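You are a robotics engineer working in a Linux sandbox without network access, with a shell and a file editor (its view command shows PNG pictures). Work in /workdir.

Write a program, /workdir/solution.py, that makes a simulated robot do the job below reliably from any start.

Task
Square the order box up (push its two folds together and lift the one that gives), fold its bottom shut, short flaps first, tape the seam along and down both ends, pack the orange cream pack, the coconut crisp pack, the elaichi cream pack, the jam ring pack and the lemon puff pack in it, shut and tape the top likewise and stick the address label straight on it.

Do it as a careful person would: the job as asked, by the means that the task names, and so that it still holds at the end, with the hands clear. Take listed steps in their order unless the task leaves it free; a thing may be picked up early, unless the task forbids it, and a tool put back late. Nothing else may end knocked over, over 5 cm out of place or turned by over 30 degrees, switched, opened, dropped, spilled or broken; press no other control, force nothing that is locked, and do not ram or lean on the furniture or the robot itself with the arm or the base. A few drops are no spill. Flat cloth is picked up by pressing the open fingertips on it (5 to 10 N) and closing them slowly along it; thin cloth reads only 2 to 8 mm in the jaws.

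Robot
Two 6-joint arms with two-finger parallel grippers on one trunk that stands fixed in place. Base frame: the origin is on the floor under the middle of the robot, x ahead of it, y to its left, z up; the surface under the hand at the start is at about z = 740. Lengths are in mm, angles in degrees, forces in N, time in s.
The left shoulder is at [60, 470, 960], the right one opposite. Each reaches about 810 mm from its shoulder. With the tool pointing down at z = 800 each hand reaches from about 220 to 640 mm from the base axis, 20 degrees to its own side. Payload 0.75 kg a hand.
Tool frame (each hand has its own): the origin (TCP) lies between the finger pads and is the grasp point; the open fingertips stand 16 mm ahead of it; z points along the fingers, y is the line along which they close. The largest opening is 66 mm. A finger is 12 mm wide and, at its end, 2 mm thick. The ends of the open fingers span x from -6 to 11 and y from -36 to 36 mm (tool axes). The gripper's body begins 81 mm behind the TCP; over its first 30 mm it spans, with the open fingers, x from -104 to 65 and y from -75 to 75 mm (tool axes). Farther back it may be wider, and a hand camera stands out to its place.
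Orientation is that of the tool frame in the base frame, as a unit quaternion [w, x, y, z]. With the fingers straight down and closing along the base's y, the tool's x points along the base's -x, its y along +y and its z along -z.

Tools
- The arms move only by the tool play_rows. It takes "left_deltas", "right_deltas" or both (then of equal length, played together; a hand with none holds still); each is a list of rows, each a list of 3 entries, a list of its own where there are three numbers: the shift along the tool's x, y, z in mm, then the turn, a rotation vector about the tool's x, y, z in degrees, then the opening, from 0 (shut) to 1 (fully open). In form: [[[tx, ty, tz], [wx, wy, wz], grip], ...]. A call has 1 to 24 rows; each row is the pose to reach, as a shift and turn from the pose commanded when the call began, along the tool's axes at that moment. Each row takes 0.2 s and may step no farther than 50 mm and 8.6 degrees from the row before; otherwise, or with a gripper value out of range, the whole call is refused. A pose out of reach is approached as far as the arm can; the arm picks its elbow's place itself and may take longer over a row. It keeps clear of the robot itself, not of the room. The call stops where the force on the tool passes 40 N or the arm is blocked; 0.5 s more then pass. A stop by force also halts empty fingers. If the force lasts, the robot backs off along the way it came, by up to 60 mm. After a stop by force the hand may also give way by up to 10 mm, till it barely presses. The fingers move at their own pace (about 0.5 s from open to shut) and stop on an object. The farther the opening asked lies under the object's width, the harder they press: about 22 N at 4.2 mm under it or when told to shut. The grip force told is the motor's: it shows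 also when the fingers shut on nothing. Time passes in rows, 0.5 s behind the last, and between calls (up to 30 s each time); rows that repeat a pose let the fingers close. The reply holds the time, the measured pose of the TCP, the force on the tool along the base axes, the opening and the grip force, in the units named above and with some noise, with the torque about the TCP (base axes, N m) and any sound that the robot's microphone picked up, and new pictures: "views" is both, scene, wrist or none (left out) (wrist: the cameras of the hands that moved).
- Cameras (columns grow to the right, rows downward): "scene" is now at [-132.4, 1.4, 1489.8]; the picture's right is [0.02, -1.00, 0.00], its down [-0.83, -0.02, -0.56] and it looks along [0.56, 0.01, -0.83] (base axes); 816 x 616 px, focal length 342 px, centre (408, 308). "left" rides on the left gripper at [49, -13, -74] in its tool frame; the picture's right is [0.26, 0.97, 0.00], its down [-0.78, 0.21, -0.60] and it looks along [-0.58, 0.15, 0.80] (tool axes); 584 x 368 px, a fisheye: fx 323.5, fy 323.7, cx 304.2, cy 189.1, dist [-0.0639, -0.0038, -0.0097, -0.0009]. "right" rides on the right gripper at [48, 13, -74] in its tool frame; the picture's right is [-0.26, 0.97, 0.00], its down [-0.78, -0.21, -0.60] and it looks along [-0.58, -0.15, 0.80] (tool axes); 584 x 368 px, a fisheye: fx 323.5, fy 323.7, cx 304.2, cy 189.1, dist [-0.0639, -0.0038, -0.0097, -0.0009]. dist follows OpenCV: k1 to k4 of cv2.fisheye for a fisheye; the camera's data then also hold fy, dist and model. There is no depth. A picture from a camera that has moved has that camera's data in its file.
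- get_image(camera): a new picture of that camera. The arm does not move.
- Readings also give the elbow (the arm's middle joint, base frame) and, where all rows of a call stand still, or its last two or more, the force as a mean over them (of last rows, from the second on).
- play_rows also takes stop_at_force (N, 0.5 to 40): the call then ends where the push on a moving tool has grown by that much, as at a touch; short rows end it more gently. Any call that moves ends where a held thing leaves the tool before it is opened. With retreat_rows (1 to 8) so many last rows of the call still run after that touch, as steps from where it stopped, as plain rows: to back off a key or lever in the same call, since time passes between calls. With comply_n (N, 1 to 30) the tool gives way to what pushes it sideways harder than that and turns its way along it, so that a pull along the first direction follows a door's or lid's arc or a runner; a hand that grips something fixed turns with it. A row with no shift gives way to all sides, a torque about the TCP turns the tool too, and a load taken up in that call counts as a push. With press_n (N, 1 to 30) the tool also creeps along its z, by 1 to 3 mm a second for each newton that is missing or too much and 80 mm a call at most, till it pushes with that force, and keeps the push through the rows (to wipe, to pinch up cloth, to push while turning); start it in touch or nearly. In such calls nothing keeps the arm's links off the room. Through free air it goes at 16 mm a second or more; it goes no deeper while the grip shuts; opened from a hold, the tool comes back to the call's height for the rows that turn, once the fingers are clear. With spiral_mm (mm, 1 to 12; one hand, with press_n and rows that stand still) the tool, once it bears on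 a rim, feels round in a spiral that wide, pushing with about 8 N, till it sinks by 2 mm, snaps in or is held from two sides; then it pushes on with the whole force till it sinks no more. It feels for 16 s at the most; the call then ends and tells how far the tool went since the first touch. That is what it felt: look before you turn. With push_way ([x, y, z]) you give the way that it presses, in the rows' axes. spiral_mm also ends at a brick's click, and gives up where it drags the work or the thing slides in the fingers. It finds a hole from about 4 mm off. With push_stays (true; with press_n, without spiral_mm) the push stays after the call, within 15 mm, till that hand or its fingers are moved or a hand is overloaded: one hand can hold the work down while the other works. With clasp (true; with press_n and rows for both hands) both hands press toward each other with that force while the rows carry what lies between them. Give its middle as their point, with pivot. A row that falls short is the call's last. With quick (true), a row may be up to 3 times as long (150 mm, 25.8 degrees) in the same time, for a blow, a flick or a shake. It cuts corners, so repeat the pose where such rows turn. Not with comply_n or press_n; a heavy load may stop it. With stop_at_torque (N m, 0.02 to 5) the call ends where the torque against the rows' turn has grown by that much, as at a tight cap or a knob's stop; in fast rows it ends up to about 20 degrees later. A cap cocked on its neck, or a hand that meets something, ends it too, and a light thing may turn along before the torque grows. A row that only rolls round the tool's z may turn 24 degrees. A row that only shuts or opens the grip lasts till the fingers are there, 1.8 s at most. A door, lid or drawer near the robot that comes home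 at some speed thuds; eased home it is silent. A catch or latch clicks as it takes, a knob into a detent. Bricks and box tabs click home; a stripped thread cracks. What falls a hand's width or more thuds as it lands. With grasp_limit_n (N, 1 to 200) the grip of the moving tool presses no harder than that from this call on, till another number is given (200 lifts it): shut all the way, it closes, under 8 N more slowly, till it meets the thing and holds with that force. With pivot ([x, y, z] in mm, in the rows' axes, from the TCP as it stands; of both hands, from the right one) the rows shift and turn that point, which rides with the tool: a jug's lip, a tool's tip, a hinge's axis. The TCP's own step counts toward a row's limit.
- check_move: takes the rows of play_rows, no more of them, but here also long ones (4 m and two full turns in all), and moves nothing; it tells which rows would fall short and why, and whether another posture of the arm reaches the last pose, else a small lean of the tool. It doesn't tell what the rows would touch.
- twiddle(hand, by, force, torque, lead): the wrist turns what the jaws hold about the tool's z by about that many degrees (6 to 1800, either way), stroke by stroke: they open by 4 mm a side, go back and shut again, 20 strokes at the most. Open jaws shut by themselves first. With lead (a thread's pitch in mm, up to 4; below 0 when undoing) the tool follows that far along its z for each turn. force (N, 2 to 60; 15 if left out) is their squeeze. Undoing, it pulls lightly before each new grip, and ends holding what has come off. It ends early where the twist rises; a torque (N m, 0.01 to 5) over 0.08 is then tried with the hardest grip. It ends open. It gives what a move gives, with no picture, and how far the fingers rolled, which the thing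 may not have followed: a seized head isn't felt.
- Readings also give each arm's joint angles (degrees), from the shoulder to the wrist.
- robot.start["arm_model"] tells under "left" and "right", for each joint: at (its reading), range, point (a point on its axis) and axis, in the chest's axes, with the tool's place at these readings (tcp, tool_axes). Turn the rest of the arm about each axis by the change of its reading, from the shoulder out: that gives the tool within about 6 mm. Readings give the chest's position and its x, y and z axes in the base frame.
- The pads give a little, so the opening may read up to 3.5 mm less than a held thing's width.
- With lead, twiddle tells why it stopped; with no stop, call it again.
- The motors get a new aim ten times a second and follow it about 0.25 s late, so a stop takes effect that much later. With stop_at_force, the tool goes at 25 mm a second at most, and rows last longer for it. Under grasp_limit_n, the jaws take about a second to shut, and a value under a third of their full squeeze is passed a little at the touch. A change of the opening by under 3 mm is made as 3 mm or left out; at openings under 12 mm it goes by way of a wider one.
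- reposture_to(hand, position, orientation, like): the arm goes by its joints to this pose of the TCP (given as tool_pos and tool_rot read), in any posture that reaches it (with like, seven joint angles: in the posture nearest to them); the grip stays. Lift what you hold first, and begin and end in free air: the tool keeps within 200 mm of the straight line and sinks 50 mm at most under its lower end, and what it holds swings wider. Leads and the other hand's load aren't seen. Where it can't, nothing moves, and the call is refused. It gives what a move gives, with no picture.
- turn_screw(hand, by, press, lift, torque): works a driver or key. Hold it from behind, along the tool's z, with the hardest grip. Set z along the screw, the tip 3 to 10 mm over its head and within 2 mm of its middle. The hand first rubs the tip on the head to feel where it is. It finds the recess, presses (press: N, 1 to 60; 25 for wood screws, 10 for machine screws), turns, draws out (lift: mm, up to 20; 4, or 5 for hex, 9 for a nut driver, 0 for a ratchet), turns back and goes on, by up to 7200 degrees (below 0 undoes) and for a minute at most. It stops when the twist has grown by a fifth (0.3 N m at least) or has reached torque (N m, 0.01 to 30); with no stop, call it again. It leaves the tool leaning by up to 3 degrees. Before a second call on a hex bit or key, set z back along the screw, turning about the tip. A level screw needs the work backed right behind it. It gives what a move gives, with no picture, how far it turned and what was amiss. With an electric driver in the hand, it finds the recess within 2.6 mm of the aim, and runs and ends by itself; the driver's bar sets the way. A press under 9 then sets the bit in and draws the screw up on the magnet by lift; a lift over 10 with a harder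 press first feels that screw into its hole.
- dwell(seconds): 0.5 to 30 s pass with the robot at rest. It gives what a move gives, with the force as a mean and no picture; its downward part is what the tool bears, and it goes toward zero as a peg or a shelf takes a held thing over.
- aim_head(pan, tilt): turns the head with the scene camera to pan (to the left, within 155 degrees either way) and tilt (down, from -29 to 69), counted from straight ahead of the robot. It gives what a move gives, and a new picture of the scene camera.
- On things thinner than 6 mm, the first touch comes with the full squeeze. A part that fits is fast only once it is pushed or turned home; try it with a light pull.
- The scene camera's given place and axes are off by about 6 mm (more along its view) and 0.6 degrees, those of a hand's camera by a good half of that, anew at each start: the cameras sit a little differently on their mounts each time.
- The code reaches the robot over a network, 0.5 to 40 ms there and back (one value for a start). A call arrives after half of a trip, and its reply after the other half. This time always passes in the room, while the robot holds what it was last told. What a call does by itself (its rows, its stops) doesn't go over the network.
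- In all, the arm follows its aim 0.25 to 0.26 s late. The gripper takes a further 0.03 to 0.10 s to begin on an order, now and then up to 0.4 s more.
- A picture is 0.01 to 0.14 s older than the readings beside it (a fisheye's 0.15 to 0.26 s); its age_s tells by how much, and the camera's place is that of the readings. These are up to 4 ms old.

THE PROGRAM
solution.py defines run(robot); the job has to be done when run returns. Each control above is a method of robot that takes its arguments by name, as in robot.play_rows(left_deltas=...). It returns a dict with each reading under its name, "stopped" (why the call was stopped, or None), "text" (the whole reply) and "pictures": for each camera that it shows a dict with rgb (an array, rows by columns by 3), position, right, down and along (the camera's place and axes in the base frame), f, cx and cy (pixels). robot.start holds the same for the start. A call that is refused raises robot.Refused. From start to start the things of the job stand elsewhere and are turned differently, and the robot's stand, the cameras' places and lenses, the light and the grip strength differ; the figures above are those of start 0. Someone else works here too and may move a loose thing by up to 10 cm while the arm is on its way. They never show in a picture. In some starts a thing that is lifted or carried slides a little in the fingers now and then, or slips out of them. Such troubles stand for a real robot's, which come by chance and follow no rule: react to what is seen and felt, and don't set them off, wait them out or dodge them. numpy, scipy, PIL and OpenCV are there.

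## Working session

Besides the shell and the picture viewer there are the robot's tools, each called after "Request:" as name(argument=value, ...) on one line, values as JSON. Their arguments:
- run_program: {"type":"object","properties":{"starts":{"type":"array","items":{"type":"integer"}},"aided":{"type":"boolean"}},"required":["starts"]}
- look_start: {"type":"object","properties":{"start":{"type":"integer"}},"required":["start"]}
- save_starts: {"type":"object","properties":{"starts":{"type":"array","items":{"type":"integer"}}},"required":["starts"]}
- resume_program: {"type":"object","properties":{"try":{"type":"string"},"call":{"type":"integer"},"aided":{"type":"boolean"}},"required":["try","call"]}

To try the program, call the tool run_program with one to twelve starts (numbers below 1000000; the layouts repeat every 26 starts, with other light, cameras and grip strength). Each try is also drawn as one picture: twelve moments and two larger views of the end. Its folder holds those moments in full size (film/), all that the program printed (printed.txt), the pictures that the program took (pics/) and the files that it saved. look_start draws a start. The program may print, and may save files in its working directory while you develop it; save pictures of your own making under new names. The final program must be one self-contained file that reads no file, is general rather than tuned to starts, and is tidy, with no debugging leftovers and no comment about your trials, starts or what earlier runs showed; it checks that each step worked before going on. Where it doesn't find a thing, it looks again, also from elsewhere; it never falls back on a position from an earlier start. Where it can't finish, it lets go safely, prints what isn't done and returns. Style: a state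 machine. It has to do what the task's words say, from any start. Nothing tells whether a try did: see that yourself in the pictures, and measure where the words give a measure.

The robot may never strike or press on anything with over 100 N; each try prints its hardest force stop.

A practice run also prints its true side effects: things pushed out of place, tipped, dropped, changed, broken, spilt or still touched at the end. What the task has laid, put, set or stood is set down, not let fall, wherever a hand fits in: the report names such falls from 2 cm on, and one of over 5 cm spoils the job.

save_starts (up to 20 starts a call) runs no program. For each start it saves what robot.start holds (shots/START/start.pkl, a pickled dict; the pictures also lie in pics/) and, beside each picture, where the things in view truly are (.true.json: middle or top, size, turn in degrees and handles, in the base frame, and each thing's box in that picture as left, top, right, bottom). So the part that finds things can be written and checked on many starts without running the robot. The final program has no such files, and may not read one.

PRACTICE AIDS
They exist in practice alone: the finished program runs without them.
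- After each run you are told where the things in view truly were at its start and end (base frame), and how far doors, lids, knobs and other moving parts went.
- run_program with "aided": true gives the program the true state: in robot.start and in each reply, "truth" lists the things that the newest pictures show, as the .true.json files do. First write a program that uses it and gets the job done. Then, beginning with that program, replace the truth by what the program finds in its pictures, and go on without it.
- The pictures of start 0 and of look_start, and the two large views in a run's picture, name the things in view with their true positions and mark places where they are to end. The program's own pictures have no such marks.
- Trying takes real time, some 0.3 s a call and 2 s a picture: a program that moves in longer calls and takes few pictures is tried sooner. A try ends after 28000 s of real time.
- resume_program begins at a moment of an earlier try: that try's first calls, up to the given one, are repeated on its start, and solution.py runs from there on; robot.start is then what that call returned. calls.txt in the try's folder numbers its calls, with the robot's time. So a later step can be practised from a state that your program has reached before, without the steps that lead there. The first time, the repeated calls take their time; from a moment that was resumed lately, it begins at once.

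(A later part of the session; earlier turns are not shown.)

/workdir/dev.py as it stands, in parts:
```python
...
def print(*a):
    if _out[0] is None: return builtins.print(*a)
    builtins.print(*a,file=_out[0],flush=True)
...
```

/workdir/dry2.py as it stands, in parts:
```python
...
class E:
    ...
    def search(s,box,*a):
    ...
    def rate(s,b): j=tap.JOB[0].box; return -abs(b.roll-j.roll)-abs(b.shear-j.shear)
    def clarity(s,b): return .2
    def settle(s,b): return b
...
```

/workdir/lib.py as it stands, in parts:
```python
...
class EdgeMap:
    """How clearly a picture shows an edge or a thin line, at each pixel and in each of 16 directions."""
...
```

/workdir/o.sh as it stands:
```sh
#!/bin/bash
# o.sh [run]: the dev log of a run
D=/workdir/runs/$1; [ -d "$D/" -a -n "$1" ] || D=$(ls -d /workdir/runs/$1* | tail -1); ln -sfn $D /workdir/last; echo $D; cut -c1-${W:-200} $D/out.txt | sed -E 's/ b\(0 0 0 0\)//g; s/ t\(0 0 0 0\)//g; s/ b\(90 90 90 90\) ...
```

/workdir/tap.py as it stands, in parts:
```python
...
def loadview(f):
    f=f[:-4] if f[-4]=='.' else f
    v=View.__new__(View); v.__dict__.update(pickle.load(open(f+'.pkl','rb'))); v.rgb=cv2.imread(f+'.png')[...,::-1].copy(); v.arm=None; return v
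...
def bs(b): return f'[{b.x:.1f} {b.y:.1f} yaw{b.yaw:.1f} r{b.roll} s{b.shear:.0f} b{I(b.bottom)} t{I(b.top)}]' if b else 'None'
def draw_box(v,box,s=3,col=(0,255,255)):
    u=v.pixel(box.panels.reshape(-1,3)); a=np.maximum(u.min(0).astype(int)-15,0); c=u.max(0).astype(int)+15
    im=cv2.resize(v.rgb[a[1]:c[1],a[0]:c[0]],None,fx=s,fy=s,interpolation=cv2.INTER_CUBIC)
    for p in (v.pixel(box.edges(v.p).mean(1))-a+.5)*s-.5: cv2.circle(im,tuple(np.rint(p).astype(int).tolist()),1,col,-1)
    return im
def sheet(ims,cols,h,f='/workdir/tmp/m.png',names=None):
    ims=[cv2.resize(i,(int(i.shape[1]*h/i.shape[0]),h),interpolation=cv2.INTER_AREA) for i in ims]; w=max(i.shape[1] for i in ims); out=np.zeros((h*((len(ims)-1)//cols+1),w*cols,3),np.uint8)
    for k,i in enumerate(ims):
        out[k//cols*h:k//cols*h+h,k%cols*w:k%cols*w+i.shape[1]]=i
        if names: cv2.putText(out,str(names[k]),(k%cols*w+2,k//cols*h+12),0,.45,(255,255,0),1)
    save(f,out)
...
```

Request:
run_program(starts=[106,108,109,111,113,115,118,119,120,121,122,123], aided=true)

```text
start 106: the program ran to its end; ended at 1390 s after 897 calls; force stops 0; side effects: none; picture: runs/100_start106/film.png
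truly, at the start (base frame, mm): orange cream pack middle [367.0, 371.0, 766.0], turned -84.0 degrees; order box inside top [420.0, 97.0, 833.0], turned -82.0 degrees; coconut crisp pack middle [431.0, 382.0, 766.0], turned -87.0 degrees; elaichi cream pack middle [495.0, 381.0, 766.0], turned -83.0 degrees; jam ring pack middle [558.0, 392.0, 766.0], turned -86.0 degrees; lemon puff pack middle [623.0, 392.0, 766.0], turned -84.0 degrees; address label middle [700.0, -189.0, 815.0], turned -91.0 degrees; order box front bottom flap middle [369.0, 90.0, 742.0], turned to 0.0 degrees (shut 90.0, open 0.0); order box back bottom flap middle [394.0, -89.0, 752.0], turned to 0.0 degrees (shut 90.0, open 0.0); order box left bottom flap middle [367.0, 130.0, 749.0], turned to 0.0 degrees (shut 90.0, open 0.0); order box back wall middle [492.0, -74.0, 752.0], turned to 178.0 degrees (shut 90.0, open 0.0); order box left wall middle [461.0, 143.0, 749.0], turned to 2.0 degrees (shut 90.0, open 0.0); order box front top flap middle [564.0, 118.0, 742.0], turned to 0.0 degrees (shut 90.0, open 0.0); order box back top flap middle [590.0, -60.0, 752.0], turned to 0.0 degrees (shut 90.0, open 0.0); order box left top flap middle [555.0, 157.0, 749.0], turned to 0.0 degrees (shut 90.0, open 0.0); order tray middle [495.0, 384.0, 746.0], turned -85.0 degrees
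truly, at the end (base frame, mm): order box middle [490.0, 73.0, 795.0], turned -86.0 degrees; orange cream pack middle [418.0, -32.0, 769.0], turned 5.0 degrees; coconut crisp pack middle [413.0, 25.0, 769.0], turned 4.0 degrees; jam ring pack middle [414.0, 25.0, 813.0], turned 4.0 degrees; lemon puff pack middle [405.0, 86.0, 809.0], turned 4.0 degrees; address label middle [700.0, -189.0, 815.0], turned -91.0 degrees; order tray middle [495.0, 384.0, 746.0], turned -85.0 degrees
truly, parts that move: order box front bottom flap turns from 90 (shut) to 0 (open) degrees: 0 at the start, -1.4 to 90.3 on the way, 90 at the end; order box back bottom flap turns from 90 (shut) to 0 (open) degrees: 0 at the start, -1.5 to 90.3 on the way, 90 at the end; order box left bottom flap turns from 90 (shut) to 0 (open) degrees: 0 at the start, -4.7 to 144.7 on the way, 89.7 at the end; order box back wall turns from 90 (shut) to 0 (open) degrees: 178 at the start, 45 to 178 on the way, 88.4 at the end; order box left wall turns from 90 (shut) to 0 (open) degrees: 2 at the start, 2 to 135 on the way, 91.6 at the end; order box front top flap turns from 90 (shut) to 0 (open) degrees: 0 at the start, -1.2 to 90.3 on the way, 90.1 at the end; order box back top flap turns from 90 (shut) to 0 (open) degrees: 0 at the start, -2.4 to 90.3 on the way, 89.8 at the end; order box left top flap turns from 90 (shut) to 0 (open) degrees: 0 at the start, -5 to 144.7 on the way, 89.8 at the end
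take_label: the left arm has no posture for [642.  20. 895.]
take_label: the left arm has no posture for [305. -71. 896.]
take_label: the left arm has no posture for [306. -71. 896.]
take_label: the left arm has no posture for [305. -71. 896.]
take_label: the left arm has no posture for [305. -71. 896.]
take_label: the left arm has no posture for [306. -70. 896.]
take_label: the left arm has no posture for [306. -71. 896.]
take_label: the left arm has no posture for [308. -72. 896.]
Not done: stick the label on straight, put the tape gun back

start 108: the program ran to its end; ended at 1514 s after 971 calls; force stops 0; side effects: none; picture: runs/100_start108/film.png
truly, at the start (base frame, mm): order box middle [454.0, 129.0, 742.0], turned -93.0 degrees; orange cream pack middle [364.0, 377.0, 766.0], turned -87.0 degrees; order box inside top [407.0, 131.0, 833.0], turned -93.0 degrees; coconut crisp pack middle [428.0, 385.0, 766.0], turned -90.0 degrees; elaichi cream pack middle [492.0, 381.0, 766.0], turned -86.0 degrees; jam ring pack middle [555.0, 389.0, 766.0], turned -89.0 degrees; lemon puff pack middle [620.0, 384.0, 766.0], turned -87.0 degrees; address label middle [687.0, -190.0, 815.0], turned -90.0 degrees; order box back bottom flap middle [346.0, -46.0, 752.0], turned to 0.0 degrees (shut 90.0, open 0.0); order box front bottom flap middle [355.0, 134.0, 742.0], turned to 0.0 degrees (shut 90.0, open 0.0); order box left bottom flap middle [361.0, 174.0, 749.0], turned to 0.0 degrees (shut 90.0, open 0.0); order box back wall middle [445.0, -51.0, 752.0], turned to 178.0 degrees (shut 90.0, open 0.0); order tray middle [492.0, 384.0, 746.0], turned -88.0 degrees; order box left wall middle [456.0, 169.0, 749.0], turned to 2.0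 degrees (shut 90.0, open 0.0); order box back top flap middle [544.0, -56.0, 752.0], turned to 0.0 degrees (shut 90.0, open 0.0); order box front top flap middle [552.0, 124.0, 742.0], turned to 0.0 degrees (shut 90.0, open 0.0)
truly, at the end (base frame, mm): order box middle [501.0, 16.0, 795.0], turned -88.0 degrees; orange cream pack middle [422.0, -90.0, 769.0], turned 0.0 degrees; order box inside top [409.0, 13.0, 748.0], turned -88.0 degrees; coconut crisp pack middle [421.0, -7.0, 765.0], turned 0.0 degrees; elaichi cream pack middle [414.0, 40.0, 765.0], turned 0.0 degrees; jam ring pack middle [411.0, -46.0, 794.0], turned 0.0 degrees; lemon puff pack middle [411.0, 29.0, 809.0], turned 2.0 degrees; address label middle [454.0, 20.0, 850.0], turned 1.0 degrees; order tray middle [492.0, 384.0, 746.0], turned -88.0 degrees
truly, parts that move: order box back bottom flap turns from 90 (shut) to 0 (open) degrees: 0 at the start, 0 to 90.3 on the way, 90 at the end; order box front bottom flap turns from 90 (shut) to 0 (open) degrees: 0 at the start, 0 to 90.3 on the way, 90 at the end; order box left bottom flap turns from 90 (shut) to 0 (open) degrees: 0 at the start, -5.2 to 144.9 on the way, 89.7 at the end; order box back wall turns from 90 (shut) to 0 (open) degrees: 178 at the start, 45 to 178 on the way, 88.3 at the end; order box left wall turns from 90 (shut) to 0 (open) degrees: 2 at the start, 2 to 135 on the way, 91.7 at the end; order box back top flap turns from 90 (shut) to 0 (open) degrees: 0 at the start, -1 to 90.3 on the way, 89.7 at the end; order box front top flap turns from 90 (shut) to 0 (open) degrees: 0 at the start, -0.4 to 90.2 on the way, 90.1 at the end; order box left top flap turns from 90 (shut) to 0 (open) degrees: 0 at the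 start, -6.2 to 144.5 on the way, 89.8 at the end
pack: the coconut crisp pack has been moved
The box is packed, taped and labelled.

start 109: the program ran to its end; ended at 1458 s after 949 calls; force stops 0; side effects: none; picture: runs/100_start109/film.png
truly, at the start (base frame, mm): order box middle [420.0, 103.0, 742.0], turned -90.0 degrees; orange cream pack middle [312.0, 357.0, 766.0], turned -85.0 degrees; order box inside top [373.0, 102.0, 833.0], turned -90.0 degrees; coconut crisp pack middle [375.0, 368.0, 766.0], turned -88.0 degrees; elaichi cream pack middle [440.0, 366.0, 766.0], turned -84.0 degrees; jam ring pack middle [503.0, 376.0, 766.0], turned -87.0 degrees; lemon puff pack middle [567.0, 375.0, 766.0], turned -85.0 degrees; address label middle [637.0, -190.0, 815.0], turned -90.0 degrees; order box back bottom flap middle [322.0, -78.0, 752.0], turned to 0.0 degrees (shut 90.0, open 0.0); order box front bottom flap middle [321.0, 102.0, 742.0], turned to 0.0 degrees (shut 90.0, open 0.0); order box left bottom flap middle [325.0, 142.0, 749.0], turned to 0.0 degrees (shut 90.0, open 0.0); order tray middle [439.0, 369.0, 746.0], turned -86.0 degrees; order box back wall middle [421.0, -77.0, 752.0], turned to 178.0 degrees (shut 90.0, open 0.0); order box left wall middle [420.0, 143.0, 749.0], turned to 2.0 degrees (shut 90.0, open 0.0); order box back top flap middle [520.0, -77.0, 752.0], turned to 0.0 degrees (shut 90.0, open 0.0); order box front top flap middle [519.0, 103.0, 742.0], turned to 0.0 degrees (shut 90.0, open 0.0)
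truly, at the end (base frame, mm): order box middle [501.0, 23.0, 795.0], turned -89.0 degrees; orange cream pack middle [420.0, -82.0, 769.0], turned -1.0 degrees; order box inside top [410.0, 21.0, 748.0], turned -89.0 degrees; coconut crisp pack middle [422.0, -25.0, 769.0], turned 1.0 degrees; jam ring pack middle [419.0, -28.0, 813.0], turned 1.0 degrees; lemon puff pack middle [417.0, 34.0, 809.0], turned 1.0 degrees; address label middle [454.0, 21.0, 851.0], turned -1.0 degrees; order tray middle [439.0, 369.0, 746.0], turned -86.0 degrees
truly, parts that move: order box back bottom flap turns from 90 (shut) to 0 (open) degrees: 0 at the start, 0 to 90.3 on the way, 90 at the end; order box front bottom flap turns from 90 (shut) to 0 (open) degrees: 0 at the start, 0 to 90.3 on the way, 90 at the end; order box left bottom flap turns from 90 (shut) to 0 (open) degrees: 0 at the start, -4.9 to 145 on the way, 89.7 at the end; order box back wall turns from 90 (shut) to 0 (open) degrees: 178 at the start, 45 to 178 on the way, 88.2 at the end; order box left wall turns from 90 (shut) to 0 (open) degrees: 2 at the start, 2 to 135 on the way, 91.8 at the end; order box back top flap turns from 90 (shut) to 0 (open) degrees: 0 at the start, -1.8 to 90.3 on the way, 89.8 at the end; order box front top flap turns from 90 (shut) to 0 (open) degrees: 0 at the start, -0.8 to 90.3 on the way, 90.1 at the end; order box left top flap turns from 90 (shut) to 0 (open) degrees: 0 at the start, -6.6 to 144.6 on the way, 89.9 at the end
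The box is packed, taped and labelled.

start 111: the program ran to its end; ended at 1503 s after 962 calls; force stops 0; side effects: none; picture: runs/100_start111/film.png
truly, at the start (base frame, mm): order box middle [406.0, 130.0, 742.0], turned -100.0 degrees; orange cream pack middle [321.0, 413.0, 766.0], turned -86.0 degrees; order box inside top [360.0, 138.0, 833.0], turned -100.0 degrees; coconut crisp pack middle [384.0, 423.0, 766.0], turned -89.0 degrees; elaichi cream pack middle [449.0, 420.0, 766.0], turned -85.0 degrees; jam ring pack middle [512.0, 429.0, 766.0], turned -88.0 degrees; lemon puff pack middle [577.0, 427.0, 766.0], turned -86.0 degrees; address label middle [660.0, -140.0, 815.0], turned -95.0 degrees; order box back wall middle [376.0, -47.0, 752.0], turned to 178.0 degrees (shut 90.0, open 0.0); order box back bottom flap middle [279.0, -31.0, 752.0], turned to 0.0 degrees (shut 90.0, open 0.0); order box back top flap middle [474.0, -64.0, 752.0], turned to 0.0 degrees (shut 90.0, open 0.0); order box front bottom flap middle [309.0, 146.0, 742.0], turned to 0.0 degrees (shut 90.0, open 0.0); order box left wall middle [413.0, 169.0, 749.0], turned to 2.0 degrees (shut 90.0, open 0.0); order box left bottom flap middle [319.0, 185.0, 749.0], turned to 0.0 degrees (shut 90.0, open 0.0); order box front top flap middle [504.0, 113.0, 742.0], turned to 0.0 degrees (shut 90.0, open 0.0); order box left top flap middle [507.0, 154.0, 749.0], turned to 0.0 degrees (shut 90.0, open 0.0)
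truly, at the end (base frame, mm): order box middle [501.0, 33.0, 795.0], turned -90.0 degrees; orange cream pack middle [421.0, -71.0, 769.0], turned -2.0 degrees; coconut crisp pack middle [423.0, -14.0, 769.0], turned 0.0 degrees; jam ring pack middle [422.0, -16.0, 813.0], turned 0.0 degrees; lemon puff pack middle [421.0, 46.0, 809.0], turned 0.0 degrees; address label middle [453.0, 37.0, 851.0], turned 0.0 degrees; order tray middle [449.0, 423.0, 746.0], turned -87.0 degrees
truly, parts that move: order box back wall turns from 90 (shut) to 0 (open) degrees: 178 at the start, 45 to 178 on the way, 88.2 at the end; order box back bottom flap turns from 90 (shut) to 0 (open) degrees: 0 at the start, 0 to 90.3 on the way, 90 at the end; order box back top flap turns from 90 (shut) to 0 (open) degrees: 0 at the start, -1.3 to 90.3 on the way, 89.7 at the end; order box front bottom flap turns from 90 (shut) to 0 (open) degrees: 0 at the start, 0 to 90.3 on the way, 90 at the end; order box left wall turns from 90 (shut) to 0 (open) degrees: 2 at the start, 2 to 135 on the way, 91.8 at the end; order box left bottom flap turns from 90 (shut) to 0 (open) degrees: 0 at the start, -4.4 to 145.4 on the way, 89.7 at the end; order box front top flap turns from 90 (shut) to 0 (open) degrees: 0 at the start, -0.8 to 90.3 on the way, 90.1 at the end; order box left top flap turns from 90 (shut) to 0 (open) degrees: 0 at the start, -4.6 to 144.9 on the way, 89.9 at the end
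The box is packed, taped and labelled.

start 113: the program ran to its end; ended at 1710 s after 1129 calls; force stops 0; side effects: none; picture: runs/100_start113/film.png
truly, at the start (base frame, mm): order box middle [463.0, 106.0, 742.0], turned -86.0 degrees; orange cream pack middle [348.0, 369.0, 766.0], turned -89.0 degrees; order box inside top [416.0, 103.0, 833.0], turned -86.0 degrees; coconut crisp pack middle [412.0, 375.0, 766.0], turned -92.0 degrees; elaichi cream pack middle [476.0, 370.0, 766.0], turned -88.0 degrees; jam ring pack middle [540.0, 376.0, 766.0], turned -91.0 degrees; lemon puff pack middle [604.0, 370.0, 766.0], turned -89.0 degrees; address label middle [698.0, -192.0, 815.0], turned -89.0 degrees; order tray middle [476.0, 373.0, 746.0], turned -90.0 degrees; order box back bottom flap middle [377.0, -80.0, 752.0], turned to 0.0 degrees (shut 90.0, open 0.0); order box front bottom flap middle [364.0, 100.0, 742.0], turned to 0.0 degrees (shut 90.0, open 0.0); order box left bottom flap middle [365.0, 140.0, 749.0], turned to 0.0 degrees (shut 90.0, open 0.0); order box back wall middle [475.0, -73.0, 752.0], turned to 178.0 degrees (shut 90.0, open 0.0); order box left wall middle [460.0, 146.0, 749.0], turned to 2.0 degrees (shut 90.0, open 0.0); order box left top flap middle [555.0, 153.0, 749.0], turned to 0.0 degrees (shut 90.0, open 0.0); order box back top flap middle [574.0, -66.0, 752.0], turned to 0.0 degrees (shut 90.0, open 0.0)
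truly, at the end (base frame, mm): order box middle [504.0, 12.0, 795.0], turned -91.0 degrees; orange cream pack middle [425.0, -90.0, 769.0], turned -1.0 degrees; order box inside top [412.0, 13.0, 748.0], turned -91.0 degrees; coconut crisp pack middle [421.0, -33.0, 769.0], turned -1.0 degrees; jam ring pack middle [421.0, -36.0, 813.0], turned -1.0 degrees; lemon puff pack middle [421.0, 28.0, 809.0], turned 0.0 degrees; address label middle [460.0, 13.0, 851.0], turned 0.0 degrees; order tray middle [476.0, 373.0, 746.0], turned -90.0 degrees
truly, parts that move: order box back bottom flap turns from 90 (shut) to 0 (open) degrees: 0 at the start, 0 to 90.3 on the way, 90 at the end; order box front bottom flap turns from 90 (shut) to 0 (open) degrees: 0 at the start, 0 to 90.3 on the way, 90 at the end; order box left bottom flap turns from 90 (shut) to 0 (open) degrees: 0 at the start, -4.2 to 145 on the way, 89.7 at the end; order box back wall turns from 90 (shut) to 0 (open) degrees: 178 at the start, 45 to 178 on the way, 88.3 at the end; order box left wall turns from 90 (shut) to 0 (open) degrees: 2 at the start, 2 to 135 on the way, 91.7 at the end; order box left top flap turns from 90 (shut) to 0 (open) degrees: 0 at the start, -5.7 to 145 on the way, 89.7 at the end; order box back top flap turns from 90 (shut) to 0 (open) degrees: 0 at the start, -2.5 to 90.3 on the way, 88.9 at the end; order box front top flap turns from 90 (shut) to 0 (open) degrees: 0 at the start, -0.9 to 90.3 on the way, 90 at the end
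pack: the jam ring pack has been moved
Tape is missing: down last end
The box is packed, taped and labelled.

start 115: the program ran to its end; ended at 1503 s after 994 calls; force stops 0; side effects: none; picture: runs/100_start115/film.png
truly, at the start (base frame, mm): orange cream pack middle [309.0, 359.0, 766.0], turned -85.0 degrees; order box inside top [363.0, 121.0, 833.0], turned -100.0 degrees; coconut crisp pack middle [372.0, 369.0, 766.0], turned -88.0 degrees; elaichi cream pack middle [437.0, 367.0, 766.0], turned -84.0 degrees; jam ring pack middle [500.0, 377.0, 766.0], turned -87.0 degrees; lemon puff pack middle [564.0, 375.0, 766.0], turned -85.0 degrees; address label middle [637.0, -190.0, 815.0], turned -90.0 degrees; order box back bottom flap middle [280.0, -46.0, 752.0], turned to 0.0 degrees (shut 90.0, open 0.0); order box front bottom flap middle [312.0, 131.0, 742.0], turned to 0.0 degrees (shut 90.0, open 0.0); order box back wall middle [377.0, -64.0, 752.0], turned to 178.0 degrees (shut 90.0, open 0.0); order box left bottom flap middle [323.0, 169.0, 749.0], turned to 0.0 degrees (shut 90.0, open 0.0); order box left wall middle [416.0, 153.0, 749.0], turned to 2.0 degrees (shut 90.0, open 0.0); order box back top flap middle [474.0, -82.0, 752.0], turned to 0.0 degrees (shut 90.0, open 0.0); order box front top flap middle [506.0, 95.0, 742.0], turned to 0.0 degrees (shut 90.0, open 0.0); order box left top flap middle [509.0, 136.0, 749.0], turned to 0.0 degrees (shut 90.0, open 0.0); order tray middle [436.0, 370.0, 746.0], turned -86.0 degrees
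truly, at the end (base frame, mm): order box middle [501.0, 47.0, 795.0], turned -91.0 degrees; orange cream pack middle [419.0, -52.0, 769.0], turned 0.0 degrees; coconut crisp pack middle [420.0, 4.0, 769.0], turned -1.0 degrees; jam ring pack middle [421.0, 2.0, 813.0], turned -1.0 degrees; lemon puff pack middle [420.0, 69.0, 809.0], turned 0.0 degrees; address label middle [455.0, 51.0, 851.0], turned -3.0 degrees; order tray middle [436.0, 372.0, 746.0], turned -87.0 degrees; red tape gun middle [410.0, -313.0, 769.0], turned -13.0 degrees
truly, parts that move: order box back bottom flap turns from 90 (shut) to 0 (open) degrees: 0 at the start, 0 to 90.3 on the way, 90 at the end; order box front bottom flap turns from 90 (shut) to 0 (open) degrees: 0 at the start, 0 to 90.3 on the way, 90 at the end; order box back wall turns from 90 (shut) to 0 (open) degrees: 178 at the start, 45 to 178 on the way, 88.2 at the end; order box left bottom flap turns from 90 (shut) to 0 (open) degrees: 0 at the start, -4.7 to 145.2 on the way, 89.7 at the end; order box left wall turns from 90 (shut) to 0 (open) degrees: 2 at the start, 2 to 135 on the way, 91.8 at the end; order box back top flap turns from 90 (shut) to 0 (open) degrees: 0 at the start, -0.7 to 90.3 on the way, 89.6 at the end; order box front top flap turns from 90 (shut) to 0 (open) degrees: 0 at the start, -0.7 to 90.3 on the way, 90.1 at the end; order box left top flap turns from 90 (shut) to 0 (open) degrees: 0 at the start, -5.6 to 144.9 on the way, 89.8 at the end
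check_tape: stopped (right hand): the held thing left the tool
pack: stopped in row 4 (left hand): the held thing left the tool
tape_seam: stopped (right hand): the held thing left the tool
The box is packed, taped and labelled.

start 118: the program ran to its end; ended at 1664 s after 1125 calls; force stops 0; side effects: none; picture: runs/100_start118/film.png
truly, at the start (base frame, mm): order box middle [472.0, 136.0, 742.0], turned -92.0 degrees; orange cream pack middle [378.0, 391.0, 766.0], turned -92.0 degrees; order box inside top [425.0, 137.0, 833.0], turned -92.0 degrees; coconut crisp pack middle [442.0, 395.0, 766.0], turned -95.0 degrees; elaichi cream pack middle [505.0, 386.0, 766.0], turned -91.0 degrees; jam ring pack middle [570.0, 389.0, 766.0], turned -94.0 degrees; lemon puff pack middle [633.0, 380.0, 766.0], turned -92.0 degrees; address label middle [687.0, -190.0, 815.0], turned -90.0 degrees; order box back bottom flap middle [367.0, -41.0, 752.0], turned to 0.0 degrees (shut 90.0, open 0.0); order box front bottom flap middle [373.0, 139.0, 742.0], turned to 0.0 degrees (shut 90.0, open 0.0); order box left bottom flap middle [378.0, 179.0, 749.0], turned to 0.0 degrees (shut 90.0, open 0.0); order box back wall middle [466.0, -44.0, 752.0], turned to 178.0 degrees (shut 90.0, open 0.0); order box left wall middle [473.0, 176.0, 749.0], turned to 2.0 degrees (shut 90.0, open 0.0); order box back top flap middle [565.0, -47.0, 752.0], turned to 0.0 degrees (shut 90.0, open 0.0); order box front top flap middle [571.0, 133.0, 742.0], turned to 0.0 degrees (shut 90.0, open 0.0); order box left top flap middle [568.0, 173.0, 749.0], turned to 0.0 degrees (shut 90.0, open 0.0)
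truly, at the end (base frame, mm): order box middle [500.0, 21.0, 795.0], turned -89.0 degrees; orange cream pack middle [422.0, -85.0, 769.0], turned 0.0 degrees; order box inside top [408.0, 19.0, 748.0], turned -89.0 degrees; coconut crisp pack middle [423.0, -28.0, 769.0], turned 2.0 degrees; jam ring pack middle [421.0, -32.0, 813.0], turned 1.0 degrees; lemon puff pack middle [419.0, 32.0, 809.0], turned 1.0 degrees; address label middle [452.0, 26.0, 851.0], turned 1.0 degrees
truly, parts that move: order box back bottom flap turns from 90 (shut) to 0 (open) degrees: 0 at the start, 0 to 90.3 on the way, 90 at the end; order box front bottom flap turns from 90 (shut) to 0 (open) degrees: 0 at the start, 0 to 90.3 on the way, 90 at the end; order box left bottom flap turns from 90 (shut) to 0 (open) degrees: 0 at the start, -4.1 to 145.1 on the way, 89.7 at the end; order box back wall turns from 90 (shut) to 0 (open) degrees: 178 at the start, 45 to 178 on the way, 88.3 at the end; order box left wall turns from 90 (shut) to 0 (open) degrees: 2 at the start, 2 to 135 on the way, 91.7 at the end; order box back top flap turns from 90 (shut) to 0 (open) degrees: 0 at the start, -2.8 to 90.3 on the way, 89.6 at the end; order box front top flap turns from 90 (shut) to 0 (open) degrees: 0 at the start, -0.7 to 90.3 on the way, 90.1 at the end; order box left top flap turns from 90 (shut) to 0 (open) degrees: 0 at the start, -6.2 to 145.7 on the way, 89.9 at the end
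tape_seam: stopped (right hand): the held thing left the tool
tape_seam: the tape gun is not in the jaws
pack: stopped in row 1 (left hand): the held thing left the tool
The box is packed, taped and labelled.

start 119: the program ran to its end; ended at 1571 s after 1046 calls; force stops 0; side effects: none; picture: runs/100_start119/film.png
truly, at the start (base frame, mm): order box middle [418.0, 120.0, 742.0], turned -90.0 degrees; orange cream pack middle [325.0, 362.0, 766.0], turned -89.0 degrees; order box inside top [371.0, 120.0, 833.0], turned -90.0 degrees; coconut crisp pack middle [389.0, 368.0, 766.0], turned -92.0 degrees; elaichi cream pack middle [453.0, 362.0, 766.0], turned -88.0 degrees; jam ring pack middle [517.0, 368.0, 766.0], turned -91.0 degrees; lemon puff pack middle [581.0, 362.0, 766.0], turned -89.0 degrees; address label middle [637.0, -190.0, 815.0], turned -90.0 degrees; order box back bottom flap middle [320.0, -60.0, 752.0], turned to 0.0 degrees (shut 90.0, open 0.0); order box front bottom flap middle [320.0, 120.0, 742.0], turned to 0.0 degrees (shut 90.0, open 0.0); order box left bottom flap middle [324.0, 160.0, 749.0], turned to 0.0 degrees (shut 90.0, open 0.0); order box back wall middle [419.0, -60.0, 752.0], turned to 178.0 degrees (shut 90.0, open 0.0); order box left wall middle [418.0, 160.0, 749.0], turned to 2.0 degrees (shut 90.0, open 0.0); order box back top flap middle [517.0, -60.0, 752.0], turned to 0.0 degrees (shut 90.0, open 0.0); order box front top flap middle [517.0, 120.0, 742.0], turned to 0.0 degrees (shut 90.0, open 0.0); order box left top flap middle [513.0, 160.0, 749.0], turned to 0.0 degrees (shut 90.0, open 0.0)
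truly, at the end (base frame, mm): order box middle [497.0, 38.0, 795.0], turned -87.0 degrees; orange cream pack middle [421.0, -69.0, 769.0], turned 1.0 degrees; coconut crisp pack middle [421.0, -12.0, 769.0], turned 3.0 degrees; jam ring pack middle [420.0, -15.0, 813.0], turned 2.0 degrees; lemon puff pack middle [411.0, 49.0, 809.0], turned 3.0 degrees; address label middle [450.0, 43.0, 851.0], turned 2.0 degrees; red tape gun middle [431.0, -312.0, 769.0], turned -1.0 degrees; order tray middle [453.0, 366.0, 746.0], turned -90.0 degrees
truly, parts that move: order box back bottom flap turns from 90 (shut) to 0 (open) degrees: 0 at the start, -1.5 to 90.3 on the way, 90 at the end; order box front bottom flap turns from 90 (shut) to 0 (open) degrees: 0 at the start, -1.5 to 90.3 on the way, 90 at the end; order box left bottom flap turns from 90 (shut) to 0 (open) degrees: 0 at the start, -4.1 to 145.1 on the way, 89.7 at the end; order box back wall turns from 90 (shut) to 0 (open) degrees: 178 at the start, 45 to 178 on the way, 88.3 at the end; order box left wall turns from 90 (shut) to 0 (open) degrees: 2 at the start, 2 to 135 on the way, 91.7 at the end; order box back top flap turns from 90 (shut) to 0 (open) degrees: 0 at the start, -3 to 90.3 on the way, 89.7 at the end; order box front top flap turns from 90 (shut) to 0 (open) degrees: 0 at the start, -1 to 90.2 on the way, 90.1 at the end; order box left top flap turns from 90 (shut) to 0 (open) degrees: 0 at the start, -5.6 to 144.8 on the way, 89.8 at the end
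tape_seam: stopped (right hand): the held thing left the tool
The box is packed, taped and labelled.

start 120: the program ran to its end; ended at 1481 s after 968 calls; force stops 0; side effects: none; picture: runs/100_start120/film.png
truly, at the start (base frame, mm): order box middle [468.0, 170.0, 742.0], turned -90.0 degrees; orange cream pack middle [370.0, 405.0, 766.0], turned -88.0 degrees; order box inside top [421.0, 170.0, 833.0], turned -90.0 degrees; coconut crisp pack middle [434.0, 413.0, 766.0], turned -91.0 degrees; elaichi cream pack middle [498.0, 408.0, 766.0], turned -87.0 degrees; jam ring pack middle [562.0, 416.0, 766.0], turned -90.0 degrees; lemon puff pack middle [626.0, 412.0, 766.0], turned -88.0 degrees; address label middle [687.0, -140.0, 815.0], turned -90.0 degrees; order box back bottom flap middle [370.0, -10.0, 752.0], turned to 0.0 degrees (shut 90.0, open 0.0); order box front bottom flap middle [370.0, 170.0, 742.0], turned to 0.0 degrees (shut 90.0, open 0.0); order box back wall middle [469.0, -10.0, 752.0], turned to 178.0 degrees (shut 90.0, open 0.0); order box left bottom flap middle [373.0, 210.0, 749.0], turned to 0.0 degrees (shut 90.0, open 0.0); order tray middle [498.0, 411.0, 746.0], turned -89.0 degrees; order box left wall middle [468.0, 210.0, 749.0], turned to 2.0 degrees (shut 90.0, open 0.0); order box back top flap middle [567.0, -10.0, 752.0], turned to 0.0 degrees (shut 90.0, open 0.0); red tape gun middle [470.0, -203.0, 769.0], turned -5.0 degrees
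truly, at the end (base frame, mm): order box middle [502.0, 13.0, 795.0], turned -87.0 degrees; orange cream pack middle [430.0, -92.0, 769.0], turned 3.0 degrees; coconut crisp pack middle [427.0, -35.0, 769.0], turned 3.0 degrees; jam ring pack middle [422.0, -36.0, 813.0], turned 3.0 degrees; lemon puff pack middle [422.0, 26.0, 809.0], turned 3.0 degrees; address label middle [454.0, 18.0, 851.0], turned 3.0 degrees; order tray middle [498.0, 411.0, 746.0], turned -89.0 degrees
truly, parts that move: order box back bottom flap turns from 90 (shut) to 0 (open) degrees: 0 at the start, 0 to 90.3 on the way, 90 at the end; order box front bottom flap turns from 90 (shut) to 0 (open) degrees: 0 at the start, 0 to 90.3 on the way, 90 at the end; order box back wall turns from 90 (shut) to 0 (open) degrees: 178 at the start, 45 to 178 on the way, 88.2 at the end; order box left bottom flap turns from 90 (shut) to 0 (open) degrees: 0 at the start, -4.6 to 145.1 on the way, 89.7 at the end; order box left wall turns from 90 (shut) to 0 (open) degrees: 2 at the start, 2 to 135 on the way, 91.8 at the end; order box back top flap turns from 90 (shut) to 0 (open) degrees: 0 at the start, -1.8 to 90.3 on the way, 89.7 at the end; order box right bottom flap turns from 90 (shut) to 0 (open) degrees: -0 at the start, -1.6 to 145.3 on the way, 89.7 at the end; order box left top flap turns from 90 (shut) to 0 (open) degrees: 0 at the start, -5.5 to 145.1 on the way, 89.8 at the end
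pack: the jam ring pack has been moved
The box is packed, taped and labelled.

start 121: the program ran to its end; ended at 1463 s after 950 calls; force stops 0; side effects: none; picture: runs/100_start121/film.png
truly, at the start (base frame, mm): order box middle [476.0, 76.0, 742.0], turned -89.0 degrees; orange cream pack middle [351.0, 402.0, 766.0], turned -90.0 degrees; order box inside top [429.0, 76.0, 833.0], turned -89.0 degrees; coconut crisp pack middle [415.0, 408.0, 766.0], turned -93.0 degrees; elaichi cream pack middle [479.0, 401.0, 766.0], turned -89.0 degrees; jam ring pack middle [543.0, 406.0, 766.0], turned -92.0 degrees; lemon puff pack middle [607.0, 399.0, 766.0], turned -90.0 degrees; address label middle [684.0, -192.0, 815.0], turned -87.0 degrees; order box back bottom flap middle [380.0, -105.0, 752.0], turned to 0.0 degrees (shut 90.0, open 0.0); order box front bottom flap middle [377.0, 75.0, 742.0], turned to 0.0 degrees (shut 90.0, open 0.0); order box left bottom flap middle [381.0, 115.0, 749.0], turned to 0.0 degrees (shut 90.0, open 0.0); order box back wall middle [478.0, -104.0, 752.0], turned to 178.0 degrees (shut 90.0, open 0.0); order box left wall middle [476.0, 116.0, 749.0], turned to 2.0 degrees (shut 90.0, open 0.0); order tray middle [479.0, 404.0, 746.0], turned -91.0 degrees; order box back top flap middle [577.0, -103.0, 752.0], turned to 0.0 degrees (shut 90.0, open 0.0); order box front top flap middle [575.0, 77.0, 742.0], turned to 0.0 degrees (shut 90.0, open 0.0)
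truly, at the end (base frame, mm): order box middle [507.0, 23.0, 795.0], turned -88.0 degrees; orange cream pack middle [430.0, -82.0, 769.0], turned 2.0 degrees; order box inside top [415.0, 20.0, 748.0], turned -88.0 degrees; coconut crisp pack middle [429.0, -25.0, 769.0], turned 1.0 degrees; jam ring pack middle [428.0, -26.0, 813.0], turned 2.0 degrees; lemon puff pack middle [426.0, 36.0, 809.0], turned 3.0 degrees; address label middle [460.0, 20.0, 850.0], turned 1.0 degrees; order tray middle [479.0, 404.0, 746.0], turned -91.0 degrees; red tape gun middle [466.0, -351.0, 769.0], turned -8.0 degrees
truly, parts that move: order box back bottom flap turns from 90 (shut) to 0 (open) degrees: 0 at the start, 0 to 90.3 on the way, 90 at the end; order box front bottom flap turns from 90 (shut) to 0 (open) degrees: 0 at the start, 0 to 90.3 on the way, 90 at the end; order box left bottom flap turns from 90 (shut) to 0 (open) degrees: 0 at the start, -5 to 145 on the way, 89.7 at the end; order box back wall turns from 90 (shut) to 0 (open) degrees: 178 at the start, 45 to 178 on the way, 88.2 at the end; order box left wall turns from 90 (shut) to 0 (open) degrees: 2 at the start, 2 to 135 on the way, 91.8 at the end; order box back top flap turns from 90 (shut) to 0 (open) degrees: 0 at the start, -2.7 to 90.3 on the way, 89.7 at the end; order box front top flap turns from 90 (shut) to 0 (open) degrees: 0 at the start, -0.7 to 90.3 on the way, 90.1 at the end; order box left top flap turns from 90 (shut) to 0 (open) degrees: 0 at the start, -6 to 144.8 on the way, 89.9 at the end
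The box is packed, taped and labelled.

start 122: the program ran to its end; ended at 1499 s after 968 calls; force stops 0; side effects: none; picture: runs/100_start122/film.png
truly, at the start (base frame, mm): orange cream pack middle [316.0, 447.0, 766.0], turned -95.0 degrees; order box inside top [360.0, 150.0, 833.0], turned -85.0 degrees; coconut crisp pack middle [380.0, 446.0, 766.0], turned -98.0 degrees; elaichi cream pack middle [443.0, 433.0, 766.0], turned -94.0 degrees; jam ring pack middle [507.0, 432.0, 766.0], turned -97.0 degrees; lemon puff pack middle [570.0, 419.0, 766.0], turned -95.0 degrees; address label middle [672.0, -140.0, 815.0], turned -90.0 degrees; order box back bottom flap middle [324.0, -34.0, 752.0], turned to 0.0 degrees (shut 90.0, open 0.0); order box back wall middle [422.0, -25.0, 752.0], turned to 178.0 degrees (shut 90.0, open 0.0); order box front bottom flap middle [308.0, 146.0, 742.0], turned to 0.0 degrees (shut 90.0, open 0.0); order box back top flap middle [521.0, -16.0, 752.0], turned to 0.0 degrees (shut 90.0, open 0.0); order box left bottom flap middle [309.0, 186.0, 749.0], turned to 0.0 degrees (shut 90.0, open 0.0); order box left wall middle [403.0, 194.0, 749.0], turned to 2.0 degrees (shut 90.0, open 0.0); order box front top flap middle [505.0, 163.0, 742.0], turned to 0.0 degrees (shut 90.0, open 0.0); order box left top flap middle [498.0, 203.0, 749.0], turned to 0.0 degrees (shut 90.0, open 0.0); red tape gun middle [419.0, -288.0, 769.0], turned 15.0 degrees
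truly, at the end (base frame, mm): order box middle [503.0, 23.0, 795.0], turned -93.0 degrees; orange cream pack middle [411.0, -75.0, 769.0], turned -4.0 degrees; order box inside top [411.0, 28.0, 748.0], turned -93.0 degrees; coconut crisp pack middle [419.0, -18.0, 769.0], turned -3.0 degrees; jam ring pack middle [419.0, -18.0, 813.0], turned -2.0 degrees; lemon puff pack middle [425.0, 45.0, 816.0], turned -3.0 degrees; address label middle [457.0, 30.0, 851.0], turned -4.0 degrees; order tray middle [444.0, 435.0, 746.0], turned -96.0 degrees; red tape gun middle [420.0, -285.0, 769.0], turned 16.0 degrees
truly, parts that move: order box back bottom flap turns from 90 (shut) to 0 (open) degrees: 0 at the start, -1.5 to 90.3 on the way, 90 at the end; order box back wall turns from 90 (shut) to 0 (open) degrees: 178 at the start, 45 to 178 on the way, 88.3 at the end; order box front bottom flap turns from 90 (shut) to 0 (open) degrees: 0 at the start, -1 to 90.3 on the way, 90 at the end; order box back top flap turns from 90 (shut) to 0 (open) degrees: 0 at the start, -0.9 to 90.3 on the way, 89.7 at the end; order box left bottom flap turns from 90 (shut) to 0 (open) degrees: 0 at the start, -4.5 to 144.3 on the way, 89.7 at the end; order box left wall turns from 90 (shut) to 0 (open) degrees: 2 at the start, 2 to 135 on the way, 91.7 at the end; order box front top flap turns from 90 (shut) to 0 (open) degrees: 0 at the start, -1.1 to 90.3 on the way, 90.1 at the end; order box left top flap turns from 90 (shut) to 0 (open) degrees: 0 at the start, -5.5 to 144.6 on the way, 89.8 at the end
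pack: stopped (left hand): the held thing left the tool
The box is packed, taped and labelled.

start 123: the program ran to its end; ended at 1591 s after 1038 calls; force stops 0; side effects: none; picture: runs/100_start123/film.png
truly, at the start (base frame, mm): order box middle [411.0, 166.0, 742.0], turned -97.0 degrees; orange cream pack middle [304.0, 422.0, 766.0], turned -86.0 degrees; order box inside top [365.0, 172.0, 833.0], turned -97.0 degrees; coconut crisp pack middle [367.0, 432.0, 766.0], turned -89.0 degrees; elaichi cream pack middle [431.0, 430.0, 766.0], turned -85.0 degrees; jam ring pack middle [495.0, 439.0, 766.0], turned -88.0 degrees; lemon puff pack middle [559.0, 437.0, 766.0], turned -86.0 degrees; address label middle [674.0, -142.0, 815.0], turned -89.0 degrees; order tray middle [431.0, 433.0, 746.0], turned -87.0 degrees; order box left bottom flap middle [322.0, 218.0, 749.0], turned to 0.0 degrees (shut 90.0, open 0.0); order box left wall middle [417.0, 206.0, 749.0], turned to 2.0 degrees (shut 90.0, open 0.0); red tape gun middle [428.0, -232.0, 769.0], turned 24.0 degrees; order box front bottom flap middle [313.0, 178.0, 742.0], turned to 0.0 degrees (shut 90.0, open 0.0); order box left top flap middle [511.0, 193.0, 749.0], turned to 0.0 degrees (shut 90.0, open 0.0); order box front top flap middle [510.0, 153.0, 742.0], turned to 0.0 degrees (shut 90.0, open 0.0)
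truly, at the end (base frame, mm): order box middle [500.0, 44.0, 795.0], turned -91.0 degrees; orange cream pack middle [413.0, -57.0, 769.0], turned -1.0 degrees; coconut crisp pack middle [416.0, 30.0, 765.0], turned -2.0 degrees; elaichi cream pack middle [419.0, 79.0, 768.0], turned -3.0 degrees; jam ring pack middle [419.0, -11.0, 792.0], turned -2.0 degrees; lemon puff pack middle [416.0, 58.0, 809.0], turned -2.0 degrees; address label middle [453.0, 47.0, 851.0], turned 0.0 degrees; order tray middle [431.0, 433.0, 746.0], turned -87.0 degrees
truly, parts that move: order box left bottom flap turns from 90 (shut) to 0 (open) degrees: 0 at the start, -3.9 to 145.1 on the way, 89.7 at the end; order box left wall turns from 90 (shut) to 0 (open) degrees: 2 at the start, 2 to 135 on the way, 91.8 at the end; order box front bottom flap turns from 90 (shut) to 0 (open) degrees: 0 at the start, 0 to 90.3 on the way, 90 at the end; order box left top flap turns from 90 (shut) to 0 (open) degrees: 0 at the start, -5.1 to 144.7 on the way, 89.8 at the end; order box front top flap turns from 90 (shut) to 0 (open) degrees: 0 at the start, -0.5 to 90.3 on the way, 90.1 at the end; order box back bottom flap turns from 90 (shut) to 0 (open) degrees: 0 at the start, 0 to 90.3 on the way, 90 at the end; order box back wall turns from 90 (shut) to 0 (open) degrees: 178 at the start, 45 to 178 on the way, 88.2 at the end; order box right bottom flap turns from 90 (shut) to 0 (open) degrees: -0 at the start, -1 to 144.8 on the way, 89.7 at the end
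pack: the coconut crisp pack has been moved
check_tape: stopped (right hand): the held thing left the tool
The box is packed, taped and labelled.
```

```bash
cd /workdir; W=170 N=34 ./o.sh 100_start106 | head -24; for s in 108 123; do grep -h "placed\|lift_pack\|closely" runs/100_start$s/out.txt | cut -c1-140; done
```

```text
/workdir/runs/100_start106
    836 see_box [503.0 113.8 yaw1.4 r0 s90 B T] c0.15 T[398.5 67.2 yaw93.5 r0 s92 B T]
  !! at take_label:2304/place_box:1551/slide_box:1591/approach_both:1540/approach:1532/reach:698/posture_for:692
  !! 836 take_label: the left arm has no posture for [642.  20. 895.]
== 842 take_label try1 t=1324 real=1359 
    844 see_box [394.0 71.3 yaw-87.1 r0 s90 B T] c0.14 T
  !! at take_label:2304/place_box:1551/slide_box:1591/approach_both:1540/approach:1532/reach:698/posture_for:692
  !! 845 take_label: the left arm has no posture for [305. -71. 896.]
== 849 take_label try2 t=1334 real=1373 
    851 see_box [393.8 71.5 yaw-86.9 r0 s90 B T] c0.13 T
  !! at take_label:2304/place_box:1551/slide_box:1591/approach_both:1540/approach:1532/reach:698/posture_for:692
  !! 852 take_label: the left arm has no posture for [306. -71. 896.]
== 856 take_label try3 t=1342 real=1384 
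    858 see_box [392.9 71.5 yaw-86.8 r0 s90 B T] c0.14 T
  !! at take_label:2304/place_box:1551/slide_box:1591/approach_both:1540/approach:1532/reach:698/posture_for:692
  !! 859 take_label: the left arm has no posture for [305. -71. 896.]
== 863 take_label try4 t=1351 real=1393 
    865 see_box [393.8 71.3 yaw-87.1 r0 s90 B T] c0.14 T
  !! at take_label:2304/place_box:1551/slide_box:1591/approach_both:1540/approach:1532/reach:698/posture_for:692
  !! 866 take_label: the left arm has no posture for [305. -71. 896.]
== 870 take_label try5 t=1360 real=1399 
    872 see_box [394.3 71.5 yaw-87.1 r0 s90 B T] c0.13 T
  !! at take_label:2304/place_box:1551/slide_box:1591/approach_both:1540/approach:1532/reach:698/posture_for:692
  !! 873 take_label: the left arm has no posture for [306. -70. 896.]
    457 lift_pack (356 386 790) tilt0 yaw3 T(364 377 766) yaw-87.0 tilt0
    477 placed orange cream pack (-49 -7) tw-0 (388 -9 770) T(388 -16 769) yaw0.0 tilt0
    511 closely coconut crisp pack (368 375 764) 89 T(376 365 766) yaw-92.0 tilt0
    519 lift_pack (370 377 784) tilt-0 yaw-1 T(376 365 766) yaw-92.0 tilt0
    539 placed coconut crisp pack (-44 -16) tw-1 (396 -4 770) T(394 -12 765) yaw-1.0 tilt0
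    554 lift_pack (484 391 790) tilt-0 yaw3 T(492 381 766) yaw-86.0 tilt0
    574 placed elaichi cream pack (10 -9) tw-1 (389 31 766) T(388 24 766) yaw-1.0 tilt0
    606 lift_pack (548 402 790) tilt0 yaw1 T(555 389 766) yaw-89.0 tilt0
    626 placed jam ring pack (-50 -1) tw3 (389 -14 814) T(389 -23 805) yaw2.0 tilt30
    641 lift_pack (612 395 790) tilt0 yaw3 T(620 384 766) yaw-87.0 tilt0
    661 placed lemon puff pack (13 -1) tw1 (388 49 810) T(388 40 809) yaw0.0 tilt0
    457 lift_pack (305 425 790) tilt-0 yaw4 T(304 422 766) yaw-86.0 tilt0
    477 placed orange cream pack (-51 -7) tw0 (393 -11 770) T(391 -13 769) yaw2.0 tilt0
    507 closely coconut crisp pack (368 433 764) 91 T(367 432 766) yaw-89.0 tilt0
    515 lift_pack (368 436 784) tilt0 yaw1 T(367 432 766) yaw-89.0 tilt0
    535 placed coconut crisp pack (-48 -13) tw-1 (400 -8 770) T(394 -10 766) yaw1.0 tilt0
    551 lift_pack (431 436 790) tilt0 yaw5 T(431 430 766) yaw-85.0 tilt0
    571 placed elaichi cream pack (14 -11) tw-3 (398 29 766) T(395 27 767) yaw0.0 tilt9
    603 lift_pack (495 447 790) tilt-0 yaw2 T(495 439 766) yaw-88.0 tilt0
    623 placed jam ring pack (-48 -10) tw2 (399 -8 814) T(399 -10 808) yaw3.0 tilt10
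    639 lift_pack (560 441 790) tilt-0 yaw3 T(559 437 766) yaw-86.0 tilt0
    659 placed lemon puff pack (5 -6) tw-1 (393 44 810) T(391 43 808) yaw-1.0 tilt16
```

```bash
cd /workdir; for s in 108 113 120 123; do grep -h -B5 -A4 "!! .*has been moved" runs/100_start$s/out.txt | grep "see_pack\|fit\|!! [0-9]" | cut -c1-130; echo; done;  W=170 N=46 ./o.sh 100_start106 | head -13; grep -n "def on_pack" -A22 src/g_poses.py
```

```text
    482 see_pack coconut crisp pack (425 393 764) 91.8 T(428 385 766) yaw-90.0 tilt0
      490 fit white (420 397 764) 90 share 0.45 off (8 2 0)
      493 fit white (365 373 764) 91 share 0.30 off (-24 54 0)
  !! 493 pack: the coconut crisp pack has been moved
    504 see_pack coconut crisp pack (374 373 764) 88.8 T(376 365 766) yaw-92.0 tilt0

    565 see_pack jam ring pack (546 378 764) 89.8 T(540 376 766) yaw-91.0 tilt0
      573 fit red (542 375 764) 88 share 0.64 off (4 0 0)
      576 fit red (491 360 764) 90 share 0.36 off (-17 50 0)
  !! 576 pack: the jam ring pack has been moved
    587 see_pack jam ring pack (496 359 764) 91.2 T(493 360 766) yaw-90.0 tilt0

    554 see_pack jam ring pack (565 417 764) 89.2 T(562 416 766) yaw-90.0 tilt0
      562 fit red (561 415 764) 90 share 0.63 off (3 0 0)
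      565 fit red (544 511 764) 110 share 0.00 off (96 18 0)
  !! 565 pack: the jam ring pack has been moved
    576 see_pack jam ring pack (497 396 764) 93.2 T(498 396 766) yaw-88.0 tilt0

    482 see_pack coconut crisp pack (722 298 764) 97.0 T(367 432 766) yaw-89.0 tilt0
      489 fit white (770 192 764) 3 share 0.93 off (16 -30 0)
  !! 489 pack: the coconut crisp pack has been moved
    500 see_pack coconut crisp pack (374 435 764) 90.5 T(367 432 766) yaw-89.0 tilt0

/workdir/runs/100_start106
    744 roll_tape (-55 34 24) True rips 4  R(371 -125 1075) push(1 1 2) o22 TR(-27 7 25) box(370 -128 146)
    746 see_roller seat[29.4  0.   0.  -3. ] T(32 3 0 -2)tw-5 (-53 9 32) TR(-29 6 25) box(370 -128 146)
    759 roll_tape (126 36 50) True rips 4  R(156 27 1037) push(0 0 3) o22 TR(130 -6 32) box(370 -128 146)
    760 roll_tape (124 36 50) True rips 4  R(158 24 1035) push(1 1 3) o22 TR(126 -4 31) box(370 -128 146)
    761 roll_tape (172 28 60) True rips 4  R(100 69 1007) push(-1 -3 2) o22 TR(175 -13 28) box(369 -128 146)
    763 roll_tape (148 -5 68 -8) True rips 1  R(114 66 947) push(5 -6 1) o22 TR(149 -9 -13) box(369 -128 146)
    769 roll_tape (180 5 58) True rips 3  R(96 70 986) push(0 0 3) o22 TR(202 1 -18) box(370 -128 146)
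    774 roll_tape (-50 50 24) True rips 3 SNAP R(364 -118 1096) push(-2 -4 2) o22 TR(-21 -2 46) box(370 -128 146)
== 779 check_tape try0 t=1236 real=1283 [369.4 -127.8 yaw145.9 r0 s92 B T]
    811 see_box [361.5 -125.1 yaw145.1 r0 s90 B T] c0.16 T[369.5 -127.8 yaw145.8 r0 s92 B T]
== 820 take_label try0 t=1284 real=1319 [369.5 -127.8 yaw145.8 r0 s92 B T]
    822 see_box [361.5 -125.1 yaw145.1 r0 s90 B T] c0.16 T[369.5 -127.8 yaw145.8 r0 s92 B T]
164:def on_pack(point, way, grip=None, tilt=0.0):
165-    """The grasp of a pack whose length lies this way."""
166-    return touch(point, turn(way * tilt) @ frame(lean(way, 20), np.cross(way, Z)), PACK_GRASP, grip)
167-
168-
169-def round_pack(point, way, tilt):
170-    """The way to that grasp and on: where the camera sees the pack, over it, round it, and three steps of lifting it."""
171-    poses = [on_pack(point + turn(way * tilt) @ shift, way, None, tilt) for shift in (Z * 107 + way * 60, Z * 42, FREE, Z * 30, Z * 70)]
172-    return poses + [on_pack(vec(min(point[0], 520), point[1], PACK_LEVEL + 228), way, None, tilt / 2)]
173-
174-
175-def in_box(box, spot, height):
176-    """The grasp of a pack that lies across the open box; the hand only just fits between the long walls."""
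177-    along, across = box.level_axes
178-    return on_pack(vec(box.x, box.y, TABLE + height) + along * spot - across * 10, across)
179-
180-
181-def on_label(point, way, dip, grip=None):
182-    """The grasp of the label's edge, with one finger above it and one below."""
183-    return touch(point, frame(way * cosd(dip) - Z * sind(dip), Z), TIP * Z, grip)
184-
185-
186-def on_label_over(box, spot, height, grip=None):
```

```bash
cd /workdir; cat > tmp/sh.py <<'E'
import sys; sys.path.insert(0,'/workdir')
from tap import *
ims=[]
for f in ('100_start106/p/836_scene','100_start106/p/844_scene'):
    v=loadview('runs/'+f); e=EdgeMap(v); print(f,bs(v.box))
    for sw in (33,90):
        b=e.search(v.box,136,sw); print('  ',bs(b),f'{e.rate(b):.0f} {e.clarity(b):.2f}'); ims.append(draw_box(v,b))
    b=e.settle(replace(v.box,x=394,y=71,yaw=93)); print('   settle',bs(b),f'{e.rate(b):.0f} {e.clarity(b):.2f}'); ims.append(draw_box(v,b))
sheet(ims,3,380)
E
python tmp/sh.py
```

```text
100_start106/p/836_scene [395.0 75.0 yaw90.0 r0 s90 b(90 90 90 90) t(90 90 90 90)]
   [459.7 135.2 yaw92.6 r0 s90 b(90 90 90 90) t(90 90 90 90)] 38 0.13
   [503.0 113.8 yaw1.4 r0 s90 b(90 90 90 90) t(90 90 90 90)] 43 0.15
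   settle [394.0 70.6 yaw91.8 r0 s90 b(90 90 90 90) t(90 90 90 90)] 37 0.12
100_start106/p/844_scene [503.0 113.8 yaw1.4 r0 s90 b(90 90 90 90) t(90 90 90 90)]
   [506.3 31.5 yaw3.5 r0 s90 b(90 90 90 90) t(90 90 90 90)] 43 0.15
   [394.0 71.3 yaw-87.1 r0 s90 b(90 90 90 90) t(90 90 90 90)] 47 0.14
   settle [394.0 71.3 yaw92.9 r0 s90 b(90 90 90 90) t(90 90 90 90)] 46 0.14
```

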